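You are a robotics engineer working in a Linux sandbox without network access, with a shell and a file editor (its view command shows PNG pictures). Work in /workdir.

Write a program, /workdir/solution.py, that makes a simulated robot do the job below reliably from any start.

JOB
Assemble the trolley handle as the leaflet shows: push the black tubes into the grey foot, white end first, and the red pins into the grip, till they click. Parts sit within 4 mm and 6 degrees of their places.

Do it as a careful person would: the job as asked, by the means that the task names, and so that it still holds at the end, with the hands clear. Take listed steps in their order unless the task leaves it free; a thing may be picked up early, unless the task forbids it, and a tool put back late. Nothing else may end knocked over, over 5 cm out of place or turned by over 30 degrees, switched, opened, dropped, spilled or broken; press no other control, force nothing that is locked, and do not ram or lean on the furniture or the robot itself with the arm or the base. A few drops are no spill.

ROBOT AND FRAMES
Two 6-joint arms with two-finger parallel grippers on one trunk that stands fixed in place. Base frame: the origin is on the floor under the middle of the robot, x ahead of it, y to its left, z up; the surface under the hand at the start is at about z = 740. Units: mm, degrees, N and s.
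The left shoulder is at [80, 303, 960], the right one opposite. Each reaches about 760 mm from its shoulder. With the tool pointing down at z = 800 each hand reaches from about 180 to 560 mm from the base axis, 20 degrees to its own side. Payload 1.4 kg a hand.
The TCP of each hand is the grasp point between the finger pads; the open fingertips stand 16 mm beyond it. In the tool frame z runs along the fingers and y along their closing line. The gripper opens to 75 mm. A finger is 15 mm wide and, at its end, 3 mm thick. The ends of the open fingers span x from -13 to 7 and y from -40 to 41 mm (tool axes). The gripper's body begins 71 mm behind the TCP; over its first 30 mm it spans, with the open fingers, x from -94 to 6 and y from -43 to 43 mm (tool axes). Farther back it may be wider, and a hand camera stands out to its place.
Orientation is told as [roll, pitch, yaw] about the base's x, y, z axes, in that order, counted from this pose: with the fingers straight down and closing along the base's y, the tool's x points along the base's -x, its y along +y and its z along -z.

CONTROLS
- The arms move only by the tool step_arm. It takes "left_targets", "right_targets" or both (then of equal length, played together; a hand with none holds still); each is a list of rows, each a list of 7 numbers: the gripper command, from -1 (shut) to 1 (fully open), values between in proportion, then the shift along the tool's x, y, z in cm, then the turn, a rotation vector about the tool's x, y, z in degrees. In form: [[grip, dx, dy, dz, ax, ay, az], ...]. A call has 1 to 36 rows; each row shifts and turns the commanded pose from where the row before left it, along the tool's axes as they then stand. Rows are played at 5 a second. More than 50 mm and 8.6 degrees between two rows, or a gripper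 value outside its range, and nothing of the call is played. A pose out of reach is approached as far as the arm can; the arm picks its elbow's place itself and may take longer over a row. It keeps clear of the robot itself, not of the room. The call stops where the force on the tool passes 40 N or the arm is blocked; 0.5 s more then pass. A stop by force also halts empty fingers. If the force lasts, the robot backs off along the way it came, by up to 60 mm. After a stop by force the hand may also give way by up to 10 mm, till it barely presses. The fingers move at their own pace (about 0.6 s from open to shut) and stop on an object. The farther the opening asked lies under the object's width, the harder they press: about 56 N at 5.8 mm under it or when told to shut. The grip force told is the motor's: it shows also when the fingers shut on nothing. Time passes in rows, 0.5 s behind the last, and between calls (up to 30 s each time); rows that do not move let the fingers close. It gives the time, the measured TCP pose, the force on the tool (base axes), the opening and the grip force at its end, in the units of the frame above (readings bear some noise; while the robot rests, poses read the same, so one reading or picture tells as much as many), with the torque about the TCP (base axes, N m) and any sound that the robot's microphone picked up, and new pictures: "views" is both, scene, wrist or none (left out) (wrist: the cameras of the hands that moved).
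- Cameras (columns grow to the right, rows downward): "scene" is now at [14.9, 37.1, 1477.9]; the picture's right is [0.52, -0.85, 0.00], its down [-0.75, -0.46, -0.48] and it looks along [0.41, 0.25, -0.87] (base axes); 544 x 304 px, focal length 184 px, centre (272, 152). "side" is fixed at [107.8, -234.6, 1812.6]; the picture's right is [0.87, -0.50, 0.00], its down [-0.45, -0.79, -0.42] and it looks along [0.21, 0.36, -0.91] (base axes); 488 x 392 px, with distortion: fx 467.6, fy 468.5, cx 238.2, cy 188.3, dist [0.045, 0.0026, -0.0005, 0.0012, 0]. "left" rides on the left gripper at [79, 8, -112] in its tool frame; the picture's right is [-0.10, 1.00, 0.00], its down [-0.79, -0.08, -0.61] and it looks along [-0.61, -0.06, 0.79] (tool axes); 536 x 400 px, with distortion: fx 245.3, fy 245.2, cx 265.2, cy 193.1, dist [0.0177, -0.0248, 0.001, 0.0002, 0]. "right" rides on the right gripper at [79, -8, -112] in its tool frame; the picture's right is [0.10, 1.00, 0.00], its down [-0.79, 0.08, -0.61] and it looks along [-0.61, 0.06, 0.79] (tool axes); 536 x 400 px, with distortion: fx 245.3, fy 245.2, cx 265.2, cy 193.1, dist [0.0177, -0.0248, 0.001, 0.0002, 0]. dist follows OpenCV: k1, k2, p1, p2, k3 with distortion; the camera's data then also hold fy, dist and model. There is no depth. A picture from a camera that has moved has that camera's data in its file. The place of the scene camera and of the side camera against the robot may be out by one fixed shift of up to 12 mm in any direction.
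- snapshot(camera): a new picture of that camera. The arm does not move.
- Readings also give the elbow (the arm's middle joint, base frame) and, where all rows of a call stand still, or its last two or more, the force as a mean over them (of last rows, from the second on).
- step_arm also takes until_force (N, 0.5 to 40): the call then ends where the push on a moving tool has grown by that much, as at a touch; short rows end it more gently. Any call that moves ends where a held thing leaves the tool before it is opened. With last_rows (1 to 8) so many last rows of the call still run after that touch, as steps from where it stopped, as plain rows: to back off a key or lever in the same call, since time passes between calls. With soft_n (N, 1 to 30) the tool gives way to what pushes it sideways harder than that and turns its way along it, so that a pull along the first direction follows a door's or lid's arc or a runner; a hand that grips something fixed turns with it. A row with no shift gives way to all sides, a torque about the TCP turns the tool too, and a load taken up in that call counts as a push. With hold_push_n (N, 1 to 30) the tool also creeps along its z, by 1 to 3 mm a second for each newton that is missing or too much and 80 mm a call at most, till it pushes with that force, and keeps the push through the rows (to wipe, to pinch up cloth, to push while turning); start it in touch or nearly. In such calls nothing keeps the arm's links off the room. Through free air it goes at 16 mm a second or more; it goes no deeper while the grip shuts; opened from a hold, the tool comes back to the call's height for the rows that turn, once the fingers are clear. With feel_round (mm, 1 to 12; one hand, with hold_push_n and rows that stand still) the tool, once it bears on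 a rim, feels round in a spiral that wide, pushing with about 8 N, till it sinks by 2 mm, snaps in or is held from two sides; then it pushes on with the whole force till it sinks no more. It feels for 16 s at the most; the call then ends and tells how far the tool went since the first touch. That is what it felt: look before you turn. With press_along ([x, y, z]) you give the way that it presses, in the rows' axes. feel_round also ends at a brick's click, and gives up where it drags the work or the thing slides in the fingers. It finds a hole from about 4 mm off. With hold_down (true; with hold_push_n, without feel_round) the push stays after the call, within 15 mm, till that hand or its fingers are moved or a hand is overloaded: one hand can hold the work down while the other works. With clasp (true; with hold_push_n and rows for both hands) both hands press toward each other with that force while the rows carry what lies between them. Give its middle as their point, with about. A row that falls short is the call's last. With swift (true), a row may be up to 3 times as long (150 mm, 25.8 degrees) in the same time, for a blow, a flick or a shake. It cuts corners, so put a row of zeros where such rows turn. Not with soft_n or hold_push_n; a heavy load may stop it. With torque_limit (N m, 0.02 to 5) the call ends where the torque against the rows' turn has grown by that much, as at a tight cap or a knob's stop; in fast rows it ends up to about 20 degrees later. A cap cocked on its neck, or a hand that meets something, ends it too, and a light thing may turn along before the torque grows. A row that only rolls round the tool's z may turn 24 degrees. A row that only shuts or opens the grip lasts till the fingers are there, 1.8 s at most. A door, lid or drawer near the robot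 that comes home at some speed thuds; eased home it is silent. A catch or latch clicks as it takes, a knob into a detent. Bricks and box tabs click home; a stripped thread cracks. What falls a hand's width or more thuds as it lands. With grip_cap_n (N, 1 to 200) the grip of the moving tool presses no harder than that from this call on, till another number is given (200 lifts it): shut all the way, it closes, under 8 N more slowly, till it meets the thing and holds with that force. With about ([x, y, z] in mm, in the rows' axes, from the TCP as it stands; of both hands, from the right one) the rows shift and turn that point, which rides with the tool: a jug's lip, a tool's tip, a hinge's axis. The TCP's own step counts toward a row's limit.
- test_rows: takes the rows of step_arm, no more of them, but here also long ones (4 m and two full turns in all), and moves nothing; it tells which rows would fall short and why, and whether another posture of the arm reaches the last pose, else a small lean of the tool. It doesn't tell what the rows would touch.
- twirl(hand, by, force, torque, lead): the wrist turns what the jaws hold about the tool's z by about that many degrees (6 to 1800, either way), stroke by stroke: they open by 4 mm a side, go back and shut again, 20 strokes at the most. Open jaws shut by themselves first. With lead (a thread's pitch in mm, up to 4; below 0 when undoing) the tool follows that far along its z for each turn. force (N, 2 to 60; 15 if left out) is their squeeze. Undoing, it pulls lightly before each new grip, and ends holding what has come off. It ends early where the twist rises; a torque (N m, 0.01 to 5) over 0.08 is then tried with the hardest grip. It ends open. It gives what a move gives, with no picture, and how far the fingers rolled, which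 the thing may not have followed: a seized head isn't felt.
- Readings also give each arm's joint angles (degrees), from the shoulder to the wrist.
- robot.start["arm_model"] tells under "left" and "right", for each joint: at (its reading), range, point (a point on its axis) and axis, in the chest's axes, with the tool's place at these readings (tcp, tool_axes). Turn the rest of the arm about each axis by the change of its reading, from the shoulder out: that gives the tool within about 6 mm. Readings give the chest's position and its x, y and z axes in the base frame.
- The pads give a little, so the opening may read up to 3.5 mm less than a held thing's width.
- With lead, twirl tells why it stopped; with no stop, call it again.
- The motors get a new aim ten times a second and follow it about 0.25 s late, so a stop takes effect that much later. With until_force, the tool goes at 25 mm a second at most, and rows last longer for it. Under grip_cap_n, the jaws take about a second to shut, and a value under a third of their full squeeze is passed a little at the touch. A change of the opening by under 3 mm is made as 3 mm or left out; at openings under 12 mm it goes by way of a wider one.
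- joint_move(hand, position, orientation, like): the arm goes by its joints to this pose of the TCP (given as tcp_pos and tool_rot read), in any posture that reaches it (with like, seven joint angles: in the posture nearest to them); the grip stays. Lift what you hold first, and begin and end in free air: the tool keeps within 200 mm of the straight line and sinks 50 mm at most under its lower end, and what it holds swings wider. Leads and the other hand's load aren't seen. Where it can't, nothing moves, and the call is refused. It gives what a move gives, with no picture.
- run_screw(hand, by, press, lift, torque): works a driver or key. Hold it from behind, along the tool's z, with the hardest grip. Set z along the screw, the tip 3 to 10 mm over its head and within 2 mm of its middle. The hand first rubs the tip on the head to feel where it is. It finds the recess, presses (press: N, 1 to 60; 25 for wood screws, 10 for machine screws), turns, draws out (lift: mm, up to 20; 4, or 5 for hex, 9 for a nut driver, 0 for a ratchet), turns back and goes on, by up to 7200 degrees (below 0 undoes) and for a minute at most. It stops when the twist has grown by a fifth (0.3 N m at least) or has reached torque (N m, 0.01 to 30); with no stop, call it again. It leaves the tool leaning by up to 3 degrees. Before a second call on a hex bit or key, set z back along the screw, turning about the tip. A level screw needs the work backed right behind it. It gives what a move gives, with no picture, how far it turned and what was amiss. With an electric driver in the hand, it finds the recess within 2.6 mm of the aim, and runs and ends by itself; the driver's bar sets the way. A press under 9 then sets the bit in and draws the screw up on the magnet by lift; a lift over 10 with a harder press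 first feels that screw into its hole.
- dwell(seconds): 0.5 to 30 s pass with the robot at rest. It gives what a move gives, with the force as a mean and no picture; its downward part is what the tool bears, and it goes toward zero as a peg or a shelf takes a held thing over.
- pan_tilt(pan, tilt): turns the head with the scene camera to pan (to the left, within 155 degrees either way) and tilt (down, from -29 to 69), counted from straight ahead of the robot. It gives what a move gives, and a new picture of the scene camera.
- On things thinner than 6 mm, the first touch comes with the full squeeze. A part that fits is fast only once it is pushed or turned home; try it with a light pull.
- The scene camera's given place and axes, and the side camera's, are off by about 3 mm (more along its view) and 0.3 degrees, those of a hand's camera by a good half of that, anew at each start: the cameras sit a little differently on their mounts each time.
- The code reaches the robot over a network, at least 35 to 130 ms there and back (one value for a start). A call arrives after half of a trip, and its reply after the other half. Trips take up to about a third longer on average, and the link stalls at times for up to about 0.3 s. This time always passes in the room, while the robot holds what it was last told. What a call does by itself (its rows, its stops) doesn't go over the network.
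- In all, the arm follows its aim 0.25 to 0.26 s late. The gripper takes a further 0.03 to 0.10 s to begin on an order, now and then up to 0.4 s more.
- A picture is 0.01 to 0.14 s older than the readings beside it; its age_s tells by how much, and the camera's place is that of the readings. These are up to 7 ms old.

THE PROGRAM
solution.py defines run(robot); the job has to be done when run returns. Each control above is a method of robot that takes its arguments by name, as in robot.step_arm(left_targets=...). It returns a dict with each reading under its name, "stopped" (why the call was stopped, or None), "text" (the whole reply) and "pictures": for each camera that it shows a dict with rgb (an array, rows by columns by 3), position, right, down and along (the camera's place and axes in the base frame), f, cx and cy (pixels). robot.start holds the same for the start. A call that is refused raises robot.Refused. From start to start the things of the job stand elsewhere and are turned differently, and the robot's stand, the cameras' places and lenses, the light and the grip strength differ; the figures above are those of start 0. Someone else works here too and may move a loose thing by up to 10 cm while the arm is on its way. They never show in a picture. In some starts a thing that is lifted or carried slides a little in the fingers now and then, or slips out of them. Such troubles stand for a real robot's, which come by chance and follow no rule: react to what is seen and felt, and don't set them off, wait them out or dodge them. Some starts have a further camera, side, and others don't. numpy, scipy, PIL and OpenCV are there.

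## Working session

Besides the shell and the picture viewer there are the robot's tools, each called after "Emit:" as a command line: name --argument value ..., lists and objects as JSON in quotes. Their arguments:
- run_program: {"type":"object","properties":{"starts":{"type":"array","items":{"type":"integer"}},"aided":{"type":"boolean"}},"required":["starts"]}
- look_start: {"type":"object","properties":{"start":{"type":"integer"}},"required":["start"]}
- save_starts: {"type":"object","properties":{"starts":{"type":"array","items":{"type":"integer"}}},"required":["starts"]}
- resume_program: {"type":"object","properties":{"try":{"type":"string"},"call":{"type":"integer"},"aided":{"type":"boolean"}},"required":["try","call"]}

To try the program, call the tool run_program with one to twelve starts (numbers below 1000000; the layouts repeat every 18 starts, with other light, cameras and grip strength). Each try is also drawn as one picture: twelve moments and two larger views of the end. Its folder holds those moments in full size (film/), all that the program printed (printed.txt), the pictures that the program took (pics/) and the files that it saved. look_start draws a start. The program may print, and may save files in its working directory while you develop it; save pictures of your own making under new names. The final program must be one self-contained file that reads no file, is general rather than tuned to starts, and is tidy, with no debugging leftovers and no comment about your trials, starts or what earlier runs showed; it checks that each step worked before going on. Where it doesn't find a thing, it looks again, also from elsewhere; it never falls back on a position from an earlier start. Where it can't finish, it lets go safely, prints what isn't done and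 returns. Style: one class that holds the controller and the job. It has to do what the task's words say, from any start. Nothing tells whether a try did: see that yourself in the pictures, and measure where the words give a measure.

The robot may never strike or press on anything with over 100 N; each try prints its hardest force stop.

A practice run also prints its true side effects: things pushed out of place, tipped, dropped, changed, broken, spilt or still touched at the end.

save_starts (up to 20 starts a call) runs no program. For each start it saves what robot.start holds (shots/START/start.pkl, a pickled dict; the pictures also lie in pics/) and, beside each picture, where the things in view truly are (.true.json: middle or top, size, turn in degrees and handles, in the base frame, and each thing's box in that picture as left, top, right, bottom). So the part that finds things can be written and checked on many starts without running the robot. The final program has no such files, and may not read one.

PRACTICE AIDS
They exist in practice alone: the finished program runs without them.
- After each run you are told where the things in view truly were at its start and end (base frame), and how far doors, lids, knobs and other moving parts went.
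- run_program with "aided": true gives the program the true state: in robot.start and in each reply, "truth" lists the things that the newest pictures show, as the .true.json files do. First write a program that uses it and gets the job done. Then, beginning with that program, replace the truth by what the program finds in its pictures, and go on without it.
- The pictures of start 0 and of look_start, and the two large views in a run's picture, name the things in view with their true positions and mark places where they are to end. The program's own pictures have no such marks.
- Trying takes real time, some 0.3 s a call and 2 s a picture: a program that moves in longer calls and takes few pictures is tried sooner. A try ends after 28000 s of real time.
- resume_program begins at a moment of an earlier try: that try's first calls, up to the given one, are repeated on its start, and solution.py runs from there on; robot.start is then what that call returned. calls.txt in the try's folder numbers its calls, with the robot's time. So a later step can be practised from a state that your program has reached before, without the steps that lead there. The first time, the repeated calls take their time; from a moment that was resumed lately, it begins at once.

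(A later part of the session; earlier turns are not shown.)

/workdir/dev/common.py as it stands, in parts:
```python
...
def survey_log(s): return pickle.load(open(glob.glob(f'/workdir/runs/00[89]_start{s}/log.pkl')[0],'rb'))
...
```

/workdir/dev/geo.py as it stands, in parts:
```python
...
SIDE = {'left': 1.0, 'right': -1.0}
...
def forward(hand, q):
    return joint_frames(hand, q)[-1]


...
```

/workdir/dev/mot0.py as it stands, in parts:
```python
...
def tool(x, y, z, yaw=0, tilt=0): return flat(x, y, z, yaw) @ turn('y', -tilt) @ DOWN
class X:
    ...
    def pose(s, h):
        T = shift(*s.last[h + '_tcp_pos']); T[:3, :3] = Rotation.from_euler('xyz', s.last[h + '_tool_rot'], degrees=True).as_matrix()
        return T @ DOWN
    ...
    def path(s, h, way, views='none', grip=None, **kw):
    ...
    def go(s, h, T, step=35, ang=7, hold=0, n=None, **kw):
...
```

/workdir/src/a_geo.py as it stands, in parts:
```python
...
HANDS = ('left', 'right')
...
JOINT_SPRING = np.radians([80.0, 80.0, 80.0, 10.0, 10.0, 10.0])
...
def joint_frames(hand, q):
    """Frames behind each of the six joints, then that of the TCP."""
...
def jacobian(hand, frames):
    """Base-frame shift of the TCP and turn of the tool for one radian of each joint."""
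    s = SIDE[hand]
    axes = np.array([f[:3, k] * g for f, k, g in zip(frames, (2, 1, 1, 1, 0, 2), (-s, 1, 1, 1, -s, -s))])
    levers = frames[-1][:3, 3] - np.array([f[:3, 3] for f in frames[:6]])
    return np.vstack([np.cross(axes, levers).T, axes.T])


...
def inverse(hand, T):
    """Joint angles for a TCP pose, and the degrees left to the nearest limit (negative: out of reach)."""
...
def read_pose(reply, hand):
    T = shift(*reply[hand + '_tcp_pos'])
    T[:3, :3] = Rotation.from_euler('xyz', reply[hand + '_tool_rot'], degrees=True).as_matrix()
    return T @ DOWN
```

View /workdir/tmp/a.png

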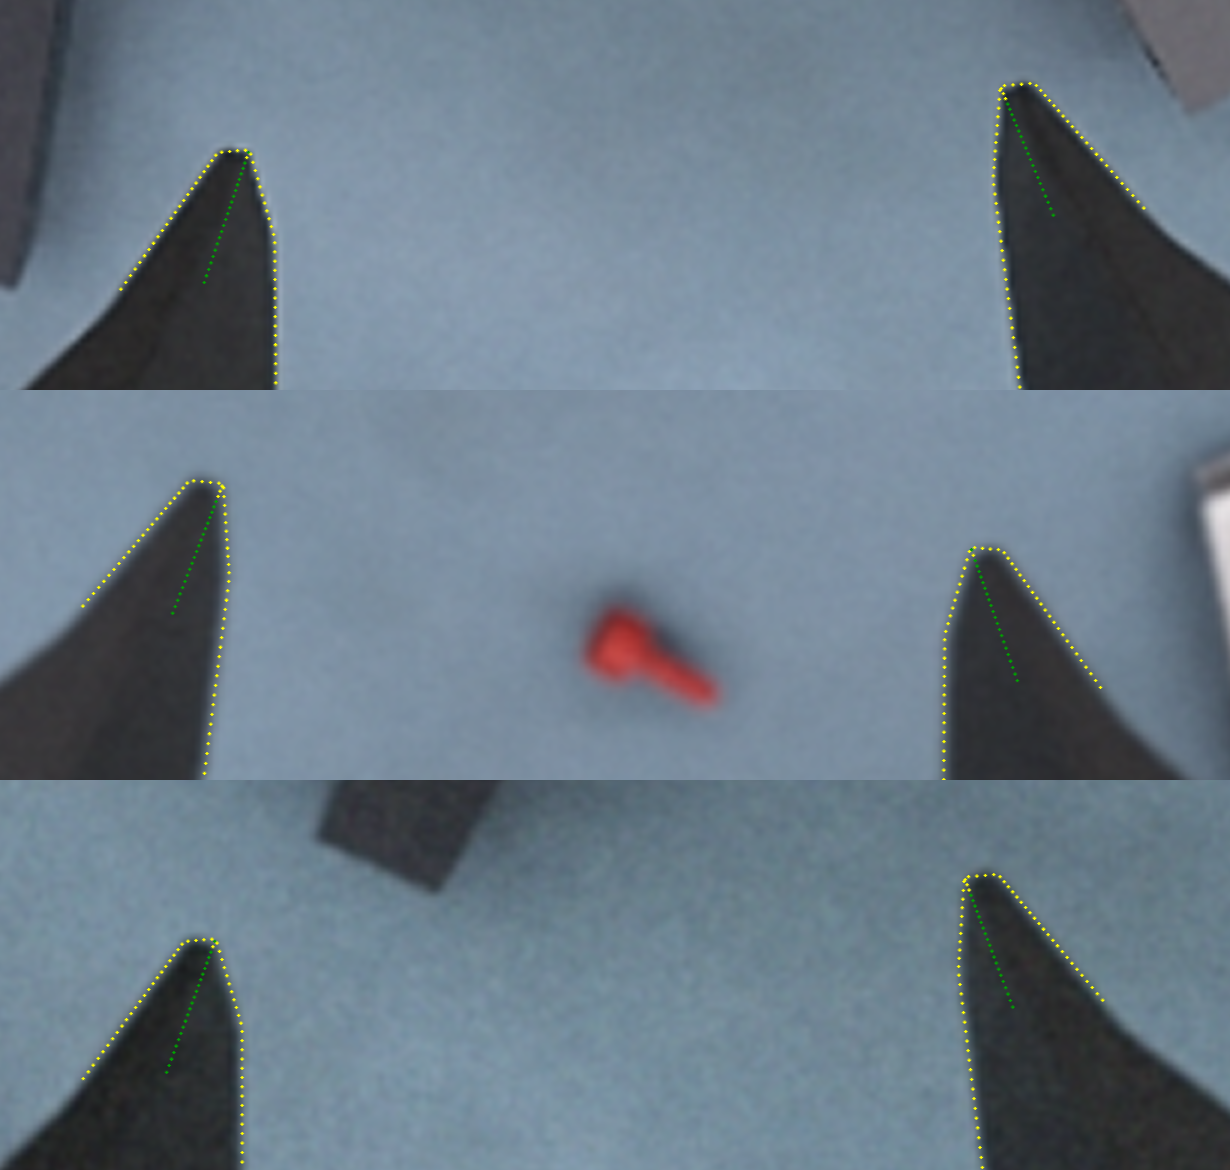

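```bash
cd /workdir; cat > tmp/t5.py <<'E'
exec(open('/workdir/dev/common.py').read())
np.set_printoptions(precision=2,suppress=True,linewidth=200)
def data(L,h):
    o=[];prev=None
    for l in L:
        if 'cmd' not in l: continue
        qc=inverse(h,l['cmd'][h])[0]; q=inverse(h,read_pose(l,h))[0]
        if prev is not None and l.get('hand')==h and not l['stopped'] and 'reach' not in l['text']: o.append((qc-prev,qc-q,q,np.r_[l[h+'_ft_force'],l[h+'_torque']]))
        prev=qc
    return o
for s in (0,13,15):
    L=pickle.load(open(f'runs/006_start{s}/log.pkl','rb'))
    for h in HANDS:
        D=data(L,h); d=np.array([x[0] for x in D]); e=np.array([x[1] for x in D])
        P=[e[d[:,j]>3,j] for j in range(6)]; M=[e[d[:,j]<-3,j] for j in range(6)]
        print(s,h,'fric',np.array([(np.median(p)-np.median(m))/2 for p,m in zip(P,M)]),'bias',np.array([(np.median(p)+np.median(m))/2 for p,m in zip(P,M)]),'sd',np.array([np.r_[p-np.median(p),m-np.median(m)].std() for p,m in zip(P,M)]))
A=[]
for s in range(18):
    L=survey_log(s)
    for h in HANDS:
        D=data(L,h); d=np.array([x[0] for x in D]); e=np.array([x[1] for x in D])
        A.append([np.median((e[:,j]*np.sign(d[:,j]))[abs(d[:,j])>3]) if (abs(d[:,j])>3).any() else np.nan for j in range(6)])
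A=np.array(A); print(np.nanmean(A,0),np.nanstd(A,0),np.nanmin(A,0),np.nanmax(A,0)); print(A[:6])
L=pickle.load(open(f'runs/006_start0/log.pkl','rb'))
for x in data(L,'left')[:12]:
    J=jacobian('left',joint_frames('left',x[2])); print(x[1],x[1]*JOINT_SPRING,J.T@np.r_[x[3][:3]/1000,x[3][3:]])
E
python3 tmp/t5.py 2>&1 | grep -v Warn
```

```text
  A=np.array(A); print(np.nanmean(A,0),np.nanstd(A,0),np.nanmin(A,0),np.nanmax(A,0)); print(A[:6])
  var = nanvar(a, axis=axis, dtype=dtype, out=out, ddof=ddof,
  A=np.array(A); print(np.nanmean(A,0),np.nanstd(A,0),np.nanmin(A,0),np.nanmax(A,0)); print(A[:6])
0 left fric [0.12 0.32 0.43 0.23 0.39 0.2 ] bias [ 0.03  0.14  0.03 -0.02 -0.09 -0.1 ] sd [0.11 0.34 0.43 0.31 0.15 0.25]
0 right fric [0.17 0.61 0.43 0.23 0.33 0.34] bias [ 0.02 -0.07  0.1  -0.11 -0.07 -0.05] sd [0.1  0.31 0.45 0.21 0.19 0.25]
13 left fric [0.1  0.15 0.09 0.18 0.27 0.34] bias [-0.02  0.58 -0.56  0.13 -0.13 -0.05] sd [0.17 0.39 0.45 0.27 0.13 0.24]
13 right fric [0.14 0.56 0.26 0.32 0.35 0.26] bias [ 0.06 -0.04 -0.13  0.06 -0.01 -0.04] sd [0.14 0.36 0.56 0.34 0.13 0.13]
15 left fric [0.11 0.59 0.44 0.16 0.3  0.18] bias [-0.07  0.25 -0.36  0.28  0.01  0.01] sd [0.13 0.46 0.3  0.29 0.11 0.31]
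15 right fric [0.15 0.77 0.51 0.33 0.39 0.26] bias [ 0.02  0.06 -0.36  0.13  0.06  0.04] sd [0.1  0.41 0.43 0.3  0.13 0.14]
[0.16 0.43 0.   0.16  nan 0.34] [0.09 0.16 0.42 0.14  nan 0.1 ] [-0.07  0.15 -0.72 -0.38   nan  0.08] [0.35 0.91 0.74 0.42  nan 0.52]
[[ 0.14  0.26  0.4   0.42   nan  0.23]
 [ 0.13  0.37  0.19  0.33   nan  0.4 ]
 [ 0.22  0.63  0.2   0.17   nan  0.39]
 [ 0.08  0.37 -0.72 -0.03   nan  0.3 ]
 [ 0.12  0.3  -0.32  0.09   nan  0.28]
 [ 0.24  0.47 -0.67  0.27   nan  0.47]]
[-0.05  0.6   0.47 -0.5  -0.45 -0.35] [-0.07  0.84  0.66 -0.09 -0.08 -0.06] [ 0.25 -0.09  0.14  0.25 -0.16  0.05]
[ 0.18  0.39 -0.43 -0.31 -0.65 -0.42] [ 0.25  0.54 -0.6  -0.05 -0.11 -0.07] [-0.16  0.34  0.62  0.31  0.19  0.12]
[ 0.2   0.6   0.36 -0.39  0.19  0.42] [ 0.28  0.84  0.5  -0.07  0.03  0.07] [ 0.05 -0.29 -0.07  0.18 -0.06  0.02]
[-0.02 -0.79 -0.21 -0.08  0.49 -0.05] [-0.03 -1.11 -0.29 -0.01  0.09 -0.01] [-0.14  0.21  0.1  -0.14  0.09 -0.05]
[-0.12  0.25 -0.22 -0.07  0.13  0.48] [-0.16  0.35 -0.31 -0.01  0.02  0.08] [ 0.3   0.19  0.64  0.4  -0.28  0.06]
[-0.28 -0.01 -0.18 -0.63  0.27  0.24] [-0.39 -0.01 -0.25 -0.11  0.05  0.04] [-0.2   0.29  1.05  0.72  0.02  0.1 ]
[-0.09  0.65 -0.6   0.22 -0.3  -0.03] [-0.13  0.91 -0.84  0.04 -0.05 -0.  ] [-0.04  0.38  1.29  0.98 -0.04  0.14]
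[ 0.12  0.4   0.71 -0.78 -0.44 -0.25] [ 0.17  0.56  1.   -0.14 -0.08 -0.04] [-0.27 -0.2  -0.05  0.11  0.17  0.03]
[ 0.18  0.71 -0.68  0.31  0.43  0.1 ] [ 0.25  0.99 -0.96  0.05  0.07  0.02] [-0.16  0.34  1.13  0.98  0.03  0.09]
[-0.09 -0.35  0.36 -0.12 -0.27 -0.35] [-0.12 -0.5   0.51 -0.02 -0.05 -0.06] [-0.05 -0.27 -0.92 -0.59  0.07 -0.  ]
[ 0.22 -0.05  0.93 -0.74  0.54 -0.44] [ 0.3  -0.08  1.3  -0.13  0.09 -0.08] [-0.33  0.89  1.37  1.13 -0.06  0.12]
[-0.19 -0.46  0.46  0.2  -0.04 -0.09] [-0.27 -0.65  0.64  0.04 -0.01 -0.02] [ 0.06 -0.16 -0.6  -0.43 -0.02  0.01]
```

```bash
cd /workdir; cat > tmp/main.py <<'E'

def run(robot):
    x = X(robot)
    out = {}
    for h in HANDS:
        x.go(h, tool(370, 170 * SIDE[h], 830, 0 if h == 'left' else 80, 0 if h == 'left' else 20), hold=2)
        q0 = inverse(h, x.cmd[h])[0]
        rows = []
        for d in list(np.arange(0, 1.6, 0.1)) + list(np.arange(1.5, -1.1, -0.1)):
            x.path(h, [forward(h, q0 + d)])
            rows.append(np.r_[d, inverse(h, x.pose(h))[0] - q0])
        out[h] = np.array(rows)
        rows = []
        for k, (amp, n) in enumerate([(1.0, 6), (1.0, 6), (1.0, 6), (1.0, 12), (1.0, 12), (1.0, 12), (2, 8), (2, 8), (2, 8)]):
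            d = [0, 0.4, -0.3][k % 3]
            x.path(h, [forward(h, q0 + d + amp * (-1) ** i * (1 - i / n)) for i in range(n + 1)])
            rows.append(np.r_[amp, n, inverse(h, x.pose(h))[0] - q0 - d])
        out[h + 'd'] = np.array(rows)
    pickle.dump(out, open('out.pkl', 'wb'))
E
cat dev/geo.py dev/mot0.py tmp/main.py > solution.py
```

```text
(no output)
```

Emit:
run_program --starts '[0,13]' --aided true

```text
start 0: the program crashed; ended at 52 s after 50 calls; force stops 0; side effects: none; picture: runs/010_start0/film.png
truly, at the start (base frame, mm): handle foot middle [447.0, 342.0, 753.0], turned -30.0 degrees; guide bezel middle [420.0, 470.0, 753.0], turned -15.0 degrees; inner tube middle [224.0, -28.0, 747.0], turned 4.0 degrees; inner tube middle [300.0, -51.0, 747.0], turned -4.0 degrees; hand grip middle [427.0, 50.0, 753.0], turned 79.0 degrees; outer tube middle [232.0, 252.0, 749.0], turned -1.0 degrees; outer tube middle [289.0, 264.0, 749.0], turned 4.0 degrees; lock pin middle [417.0, -194.0, 748.0], turned -60.0 degrees; lock pin middle [506.0, -32.0, 748.0], turned -4.0 degrees; pin block middle [278.0, -315.0, 750.0], turned -90.0 degrees
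truly, at the end (base frame, mm): handle foot middle [447.0, 342.0, 753.0], turned -30.0 degrees; guide bezel middle [420.0, 470.0, 753.0], turned -15.0 degrees; inner tube middle [224.0, -28.0, 747.0], turned 4.0 degrees; inner tube middle [300.0, -51.0, 747.0], turned -4.0 degrees; hand grip middle [427.0, 50.0, 753.0], turned 79.0 degrees; outer tube middle [232.0, 252.0, 749.0], turned -1.0 degrees; outer tube middle [289.0, 264.0, 749.0], turned 4.0 degrees; lock pin middle [417.0, -194.0, 748.0], turned -60.0 degrees; lock pin middle [506.0, -32.0, 748.0], turned -4.0 degrees; pin block middle [278.0, -315.0, 750.0], turned -90.0 degrees; leaflet middle [702.0, 114.0, 873.0], turned -91.0 degrees
Traceback (most recent call last):
  File "solution.py", line 165, in run
    x.path(h, [forward(h, q0 + d + amp * (-1) ** i * (1 - i / n)) for i in range(n + 1)])
    ~~~~~~^^^^^^^^^^^^^^^^^^^^^^^^^^^^^^^^^^^^^^^^^^^^^^^^^^^^^^^^^^^^^^^^^^^^^^^^^^^^^^^
  File "solution.py", line 129, in path
    s.last = s.r.step_arm(**{h + '_targets': rows[i:i + 36]}, views=views if i + 36 >= len(rows) else 'none', **kw)
             ~~~~~~~~~~~~^^^^^^^^^^^^^^^^^^^^^^^^^^^^^^^^^^^^^^^^^^^^^^^^^^^^^^^^^^^^^^^^^^^^^^^^^^^^^^^^^^^^^^^^^^
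Refused: row 2 steps farther than a row can; nothing moved

start 13: the program crashed; ended at 50 s after 50 calls; force stops 0; side effects: none; picture: runs/010_start13/film.png
truly, at the start (base frame, mm): handle foot middle [510.0, 347.0, 753.0], turned 33.0 degrees; guide bezel middle [508.0, 532.0, 753.0], turned -24.0 degrees; inner tube middle [284.0, -30.0, 747.0], turned 3.0 degrees; inner tube middle [351.0, -61.0, 747.0], turned -9.0 degrees; hand grip middle [547.0, -85.0, 753.0], turned -79.0 degrees; outer tube middle [277.0, 335.0, 749.0], turned -1.0 degrees; outer tube middle [356.0, 329.0, 749.0], turned -15.0 degrees; lock pin middle [443.0, 8.0, 748.0], turned 64.0 degrees; lock pin middle [450.0, -252.0, 748.0], turned 175.0 degrees; pin block middle [328.0, -265.0, 750.0], turned -90.0 degrees
truly, at the end (base frame, mm): handle foot middle [510.0, 347.0, 753.0], turned 33.0 degrees; guide bezel middle [508.0, 532.0, 753.0], turned -24.0 degrees; inner tube middle [284.0, -30.0, 747.0], turned 3.0 degrees; inner tube middle [351.0, -61.0, 747.0], turned -9.0 degrees; hand grip middle [547.0, -85.0, 753.0], turned -79.0 degrees; outer tube middle [277.0, 335.0, 749.0], turned -1.0 degrees; outer tube middle [356.0, 329.0, 749.0], turned -15.0 degrees; lock pin middle [443.0, 8.0, 748.0], turned 64.0 degrees; lock pin middle [450.0, -252.0, 748.0], turned 175.0 degrees; pin block middle [328.0, -265.0, 750.0], turned -90.0 degrees; leaflet middle [752.0, 132.0, 873.0], turned -91.0 degrees
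Traceback (most recent call last):
  File "solution.py", line 165, in run
    x.path(h, [forward(h, q0 + d + amp * (-1) ** i * (1 - i / n)) for i in range(n + 1)])
    ~~~~~~^^^^^^^^^^^^^^^^^^^^^^^^^^^^^^^^^^^^^^^^^^^^^^^^^^^^^^^^^^^^^^^^^^^^^^^^^^^^^^^
  File "solution.py", line 129, in path
    s.last = s.r.step_arm(**{h + '_targets': rows[i:i + 36]}, views=views if i + 36 >= len(rows) else 'none', **kw)
             ~~~~~~~~~~~~^^^^^^^^^^^^^^^^^^^^^^^^^^^^^^^^^^^^^^^^^^^^^^^^^^^^^^^^^^^^^^^^^^^^^^^^^^^^^^^^^^^^^^^^^^
Refused: row 2 steps farther than a row can; nothing moved
```

```bash
cd /workdir; python3 - <<'E'
import pickle,numpy as np,cv2
np.set_printoptions(precision=2,suppress=True,linewidth=200)
rows=[]
for s in (0,13):
    o=pickle.load(open(f'runs/010_start{s}/out.pkl','rb'))
    for h in ('left','right'):
        A=o[h]; ims=[]
        for j in range(6):
            im=np.full((240,240,3),255,np.uint8); f=lambda x,y:(int(100+x*80),int(140-y*80))
            cv2.line(im,f(-1.2,-1.2),f(1.7,1.7),(200,200,200)); cv2.rectangle(im,(0,0),(239,239),(0,0,0))
            for a,b in zip(A,A[1:]): cv2.line(im,f(a[0],a[j+1]),f(b[0],b[j+1]),(200,0,0)); cv2.circle(im,f(b[0],b[j+1]),2,(0,0,200),-1)
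            ims.append(im)
        rows.append(np.hstack(ims))
        if s==0: print(o[h+'d'])
cv2.imwrite('tmp/a.png',np.vstack(rows))
E
```

```text
Traceback (most recent call last):
  File "<stdin>", line 5, in <module>
FileNotFoundError: [Errno 2] No such file or directory: 'runs/010_start0/out.pkl'
```

View /workdir/tmp/a.png

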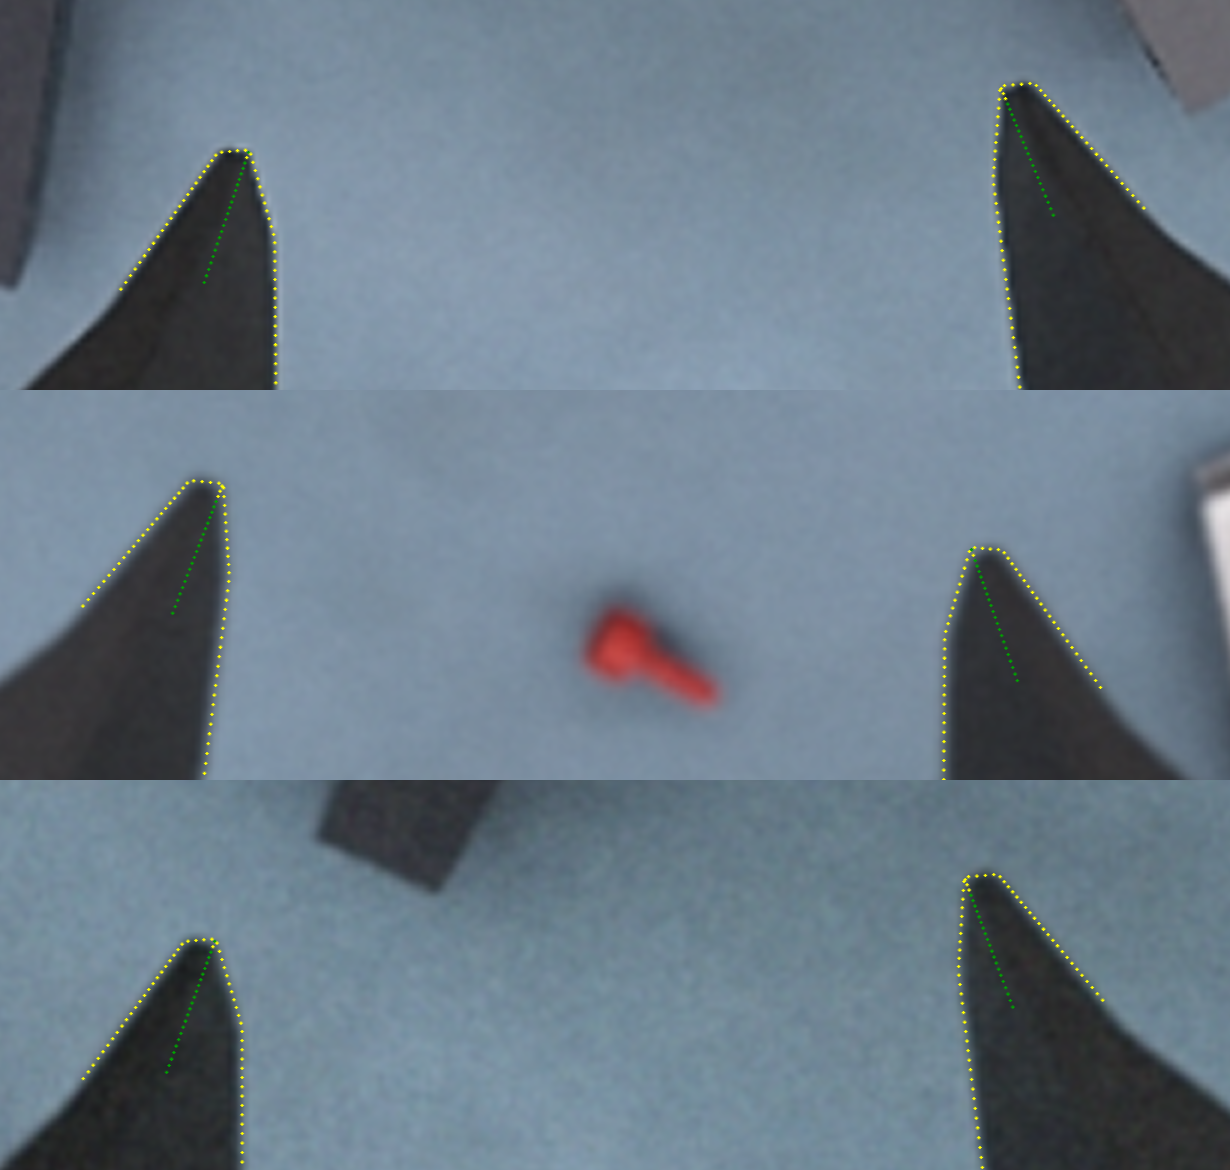

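```bash
cd /workdir && ls -la . src dev tmp | head -120 && wc -l src/*.py
```

```text
.:
total 48
drwxr-xr-x  9 agent agent 4096 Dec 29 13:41 .
drwxr-xr-x 22 root  root  4096 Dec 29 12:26 ..
drwxr-xr-x  2 agent agent 4096 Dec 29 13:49 dev
drwxr-xr-x  2 agent agent 4096 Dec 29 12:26 pics
drwxr-xr-x 30 agent agent 4096 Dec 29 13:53 runs
drwxr-xr-x 20 agent agent 4096 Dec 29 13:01 shots
-rw-r--r--  1 agent agent 6774 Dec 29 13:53 solution.py
drwxr-xr-x  2 agent agent 4096 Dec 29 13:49 src
drwxr-xr-x  3 agent agent 4096 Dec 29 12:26 start0
drwxr-xr-x  2 agent agent 4096 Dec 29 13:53 tmp

dev:
total 96
drwxr-xr-x 2 agent agent  4096 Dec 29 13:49 .
drwxr-xr-x 9 agent agent  4096 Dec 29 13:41 ..
-rw-r--r-- 1 agent agent  2034 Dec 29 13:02 base0.py
-rw-r--r-- 1 agent agent  4393 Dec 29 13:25 bundle.py
-rw-r--r-- 1 agent agent  2645 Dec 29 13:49 common.py
-rw-r--r-- 1 agent agent  4193 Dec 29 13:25 fitdev.py
-rw-r--r-- 1 agent agent  1887 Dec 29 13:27 fiterr.py
-rw-r--r-- 1 agent agent  1582 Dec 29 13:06 fitkin.py
-rw-r--r-- 1 agent agent  3495 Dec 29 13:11 geo.py
-rw-r--r-- 1 agent agent 21379 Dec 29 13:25 lib.py
-rw-r--r-- 1 agent agent  2390 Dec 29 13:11 mot0.py
-rw-r--r-- 1 agent agent  2963 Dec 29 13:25 parts_fit.py
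-rw-r--r-- 1 agent agent  4295 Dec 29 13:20 shapes.py
-rw-r--r-- 1 agent agent  1018 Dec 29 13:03 sheet.py
-rw-r--r-- 1 agent agent  6433 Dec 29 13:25 vis.py

src:
total 64
drwxr-xr-x 2 agent agent  4096 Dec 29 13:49 .
drwxr-xr-x 9 agent agent  4096 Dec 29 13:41 ..
-rw-r--r-- 1 agent agent  5059 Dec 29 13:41 a_geo.py
-rw-r--r-- 1 agent agent  8432 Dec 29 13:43 b_shapes.py
-rw-r--r-- 1 agent agent 15539 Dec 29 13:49 c_vision.py
-rw-r--r-- 1 agent agent  6665 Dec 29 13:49 d_state.py
-rw-r--r-- 1 agent agent 10207 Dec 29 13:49 e_see.py

tmp:
total 78624
drwxr-xr-x 2 agent agent    4096 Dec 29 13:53 .
drwxr-xr-x 9 agent agent    4096 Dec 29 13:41 ..
-rw-r--r-- 1 agent agent 1009903 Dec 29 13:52 a.png
-rw-r--r-- 1 agent agent 3013556 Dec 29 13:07 b.png
-rw-r--r-- 1 agent agent  176677 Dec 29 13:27 bundle.pkl
-rw-r--r-- 1 agent agent 2211867 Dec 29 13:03 c.png
-rw-r--r-- 1 agent agent     645 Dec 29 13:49 cal00.pkl
-rw-r--r-- 1 agent agent     645 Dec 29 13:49 cal01.pkl
-rw-r--r-- 1 agent agent     645 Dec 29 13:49 cal02.pkl
-rw-r--r-- 1 agent agent     645 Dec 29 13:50 cal03.pkl
-rw-r--r-- 1 agent agent     645 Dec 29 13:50 cal04.pkl
-rw-r--r-- 1 agent agent     645 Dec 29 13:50 cal05.pkl
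-rw-r--r-- 1 agent agent     645 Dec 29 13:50 cal06.pkl
-rw-r--r-- 1 agent agent     645 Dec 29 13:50 cal07.pkl
-rw-r--r-- 1 agent agent     645 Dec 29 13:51 cal08.pkl
-rw-r--r-- 1 agent agent     645 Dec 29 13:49 cal09.pkl
-rw-r--r-- 1 agent agent     645 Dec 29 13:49 cal10.pkl
-rw-r--r-- 1 agent agent     645 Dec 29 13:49 cal11.pkl
-rw-r--r-- 1 agent agent     645 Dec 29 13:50 cal12.pkl
-rw-r--r-- 1 agent agent     645 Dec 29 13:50 cal13.pkl
-rw-r--r-- 1 agent agent     645 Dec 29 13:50 cal14.pkl
-rw-r--r-- 1 agent agent     645 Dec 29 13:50 cal15.pkl
-rw-r--r-- 1 agent agent     645 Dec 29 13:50 cal16.pkl
-rw-r--r-- 1 agent agent     645 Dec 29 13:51 cal17.pkl
-rw-r--r-- 1 agent agent     615 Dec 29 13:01 lay.py
-rw-r--r-- 1 agent agent 1305957 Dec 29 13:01 leaf.png
-rw-r--r-- 1 agent agent   13214 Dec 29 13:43 m00.png
-rw-r--r-- 1 agent agent   11604 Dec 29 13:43 m01.png
-rw-r--r-- 1 agent agent    8949 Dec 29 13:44 m02.png
-rw-r--r-- 1 agent agent   14782 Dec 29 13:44 m03.png
-rw-r--r-- 1 agent agent    8423 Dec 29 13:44 m04.png
-rw-r--r-- 1 agent agent   11634 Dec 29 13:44 m05.png
-rw-r--r-- 1 agent agent    8947 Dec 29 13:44 m06.png
-rw-r--r-- 1 agent agent   10214 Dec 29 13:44 m07.png
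-rw-r--r-- 1 agent agent    8648 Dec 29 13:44 m08.png
-rw-r--r-- 1 agent agent   11245 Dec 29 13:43 m09.png
-rw-r--r-- 1 agent agent    8616 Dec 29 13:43 m10.png
-rw-r--r-- 1 agent agent    9726 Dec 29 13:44 m11.png
-rw-r--r-- 1 agent agent    9051 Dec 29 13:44 m12.png
-rw-r--r-- 1 agent agent    9993 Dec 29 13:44 m13.png
-rw-r--r-- 1 agent agent   10540 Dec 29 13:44 m14.png
-rw-r--r-- 1 agent agent   13668 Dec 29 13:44 m15.png
-rw-r--r-- 1 agent agent   10161 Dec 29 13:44 m16.png
-rw-r--r-- 1 agent agent    9698 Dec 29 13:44 m17.png
-rw-r--r-- 1 agent agent     889 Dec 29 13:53 main.py
-rw-r--r-- 1 agent agent    3088 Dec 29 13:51 o1
-rw-r--r-- 1 agent agent    3065 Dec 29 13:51 o2
-rw-r--r-- 1 agent agent 1631001 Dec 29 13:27 ov00.png
-rw-r--r-- 1 agent agent 1497587 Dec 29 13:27 ov01.png
-rw-r--r-- 1 agent agent 1478501 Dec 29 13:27 ov02.png
-rw-r--r-- 1 agent agent 1384788 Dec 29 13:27 ov03.png
-rw-r--r-- 1 agent agent 1425829 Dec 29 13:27 ov04.png
-rw-r--r-- 1 agent agent 1524238 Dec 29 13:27 ov05.png
-rw-r--r-- 1 agent agent 1433974 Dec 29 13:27 ov06.png
-rw-r--r-- 1 agent agent 1635550 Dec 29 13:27 ov07.png
-rw-r--r-- 1 agent agent 1675788 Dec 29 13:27 ov08.png
-rw-r--r-- 1 agent agent 1708810 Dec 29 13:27 ov09.png
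-rw-r--r-- 1 agent agent 1819616 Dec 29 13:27 ov10.png
-rw-r--r-- 1 agent agent 1694937 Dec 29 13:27 ov11.png
-rw-r--r-- 1 agent agent 1761450 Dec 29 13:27 ov12.png
-rw-r--r-- 1 agent agent 1760898 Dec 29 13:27 ov13.png
-rw-r--r-- 1 agent agent 1724940 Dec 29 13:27 ov14.png
-rw-r--r-- 1 agent agent 1607755 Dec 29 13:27 ov15.png
-rw-r--r-- 1 agent agent 2352079 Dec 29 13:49 s00.png
-rw-r--r-- 1 agent agent 2426756 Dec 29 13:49 s01.png
-rw-r--r-- 1 agent agent 2404080 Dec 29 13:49 s02.png
-rw-r--r-- 1 agent agent 2354184 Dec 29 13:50 s03.png
-rw-r--r-- 1 agent agent 2316878 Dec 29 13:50 s04.png
-rw-r--r-- 1 agent agent 2085688 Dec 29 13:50 s05.png
-rw-r--r-- 1 agent agent 2366377 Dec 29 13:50 s06.png
-rw-r--r-- 1 agent agent 2122931 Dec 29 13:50 s07.png
-rw-r--r-- 1 agent agent 2551011 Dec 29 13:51 s08.png
-rw-r--r-- 1 agent agent 2501849 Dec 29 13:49 s09.png
-rw-r--r-- 1 agent agent 2649081 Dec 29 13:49 s10.png
-rw-r--r-- 1 agent agent 2148240 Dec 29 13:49 s11.png
-rw-r--r-- 1 agent agent 2422335 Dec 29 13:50 s12.png
  152 src/a_geo.py
  152 src/b_shapes.py
  285 src/c_vision.py
  148 src/d_state.py
  175 src/e_see.py
  912 total
```

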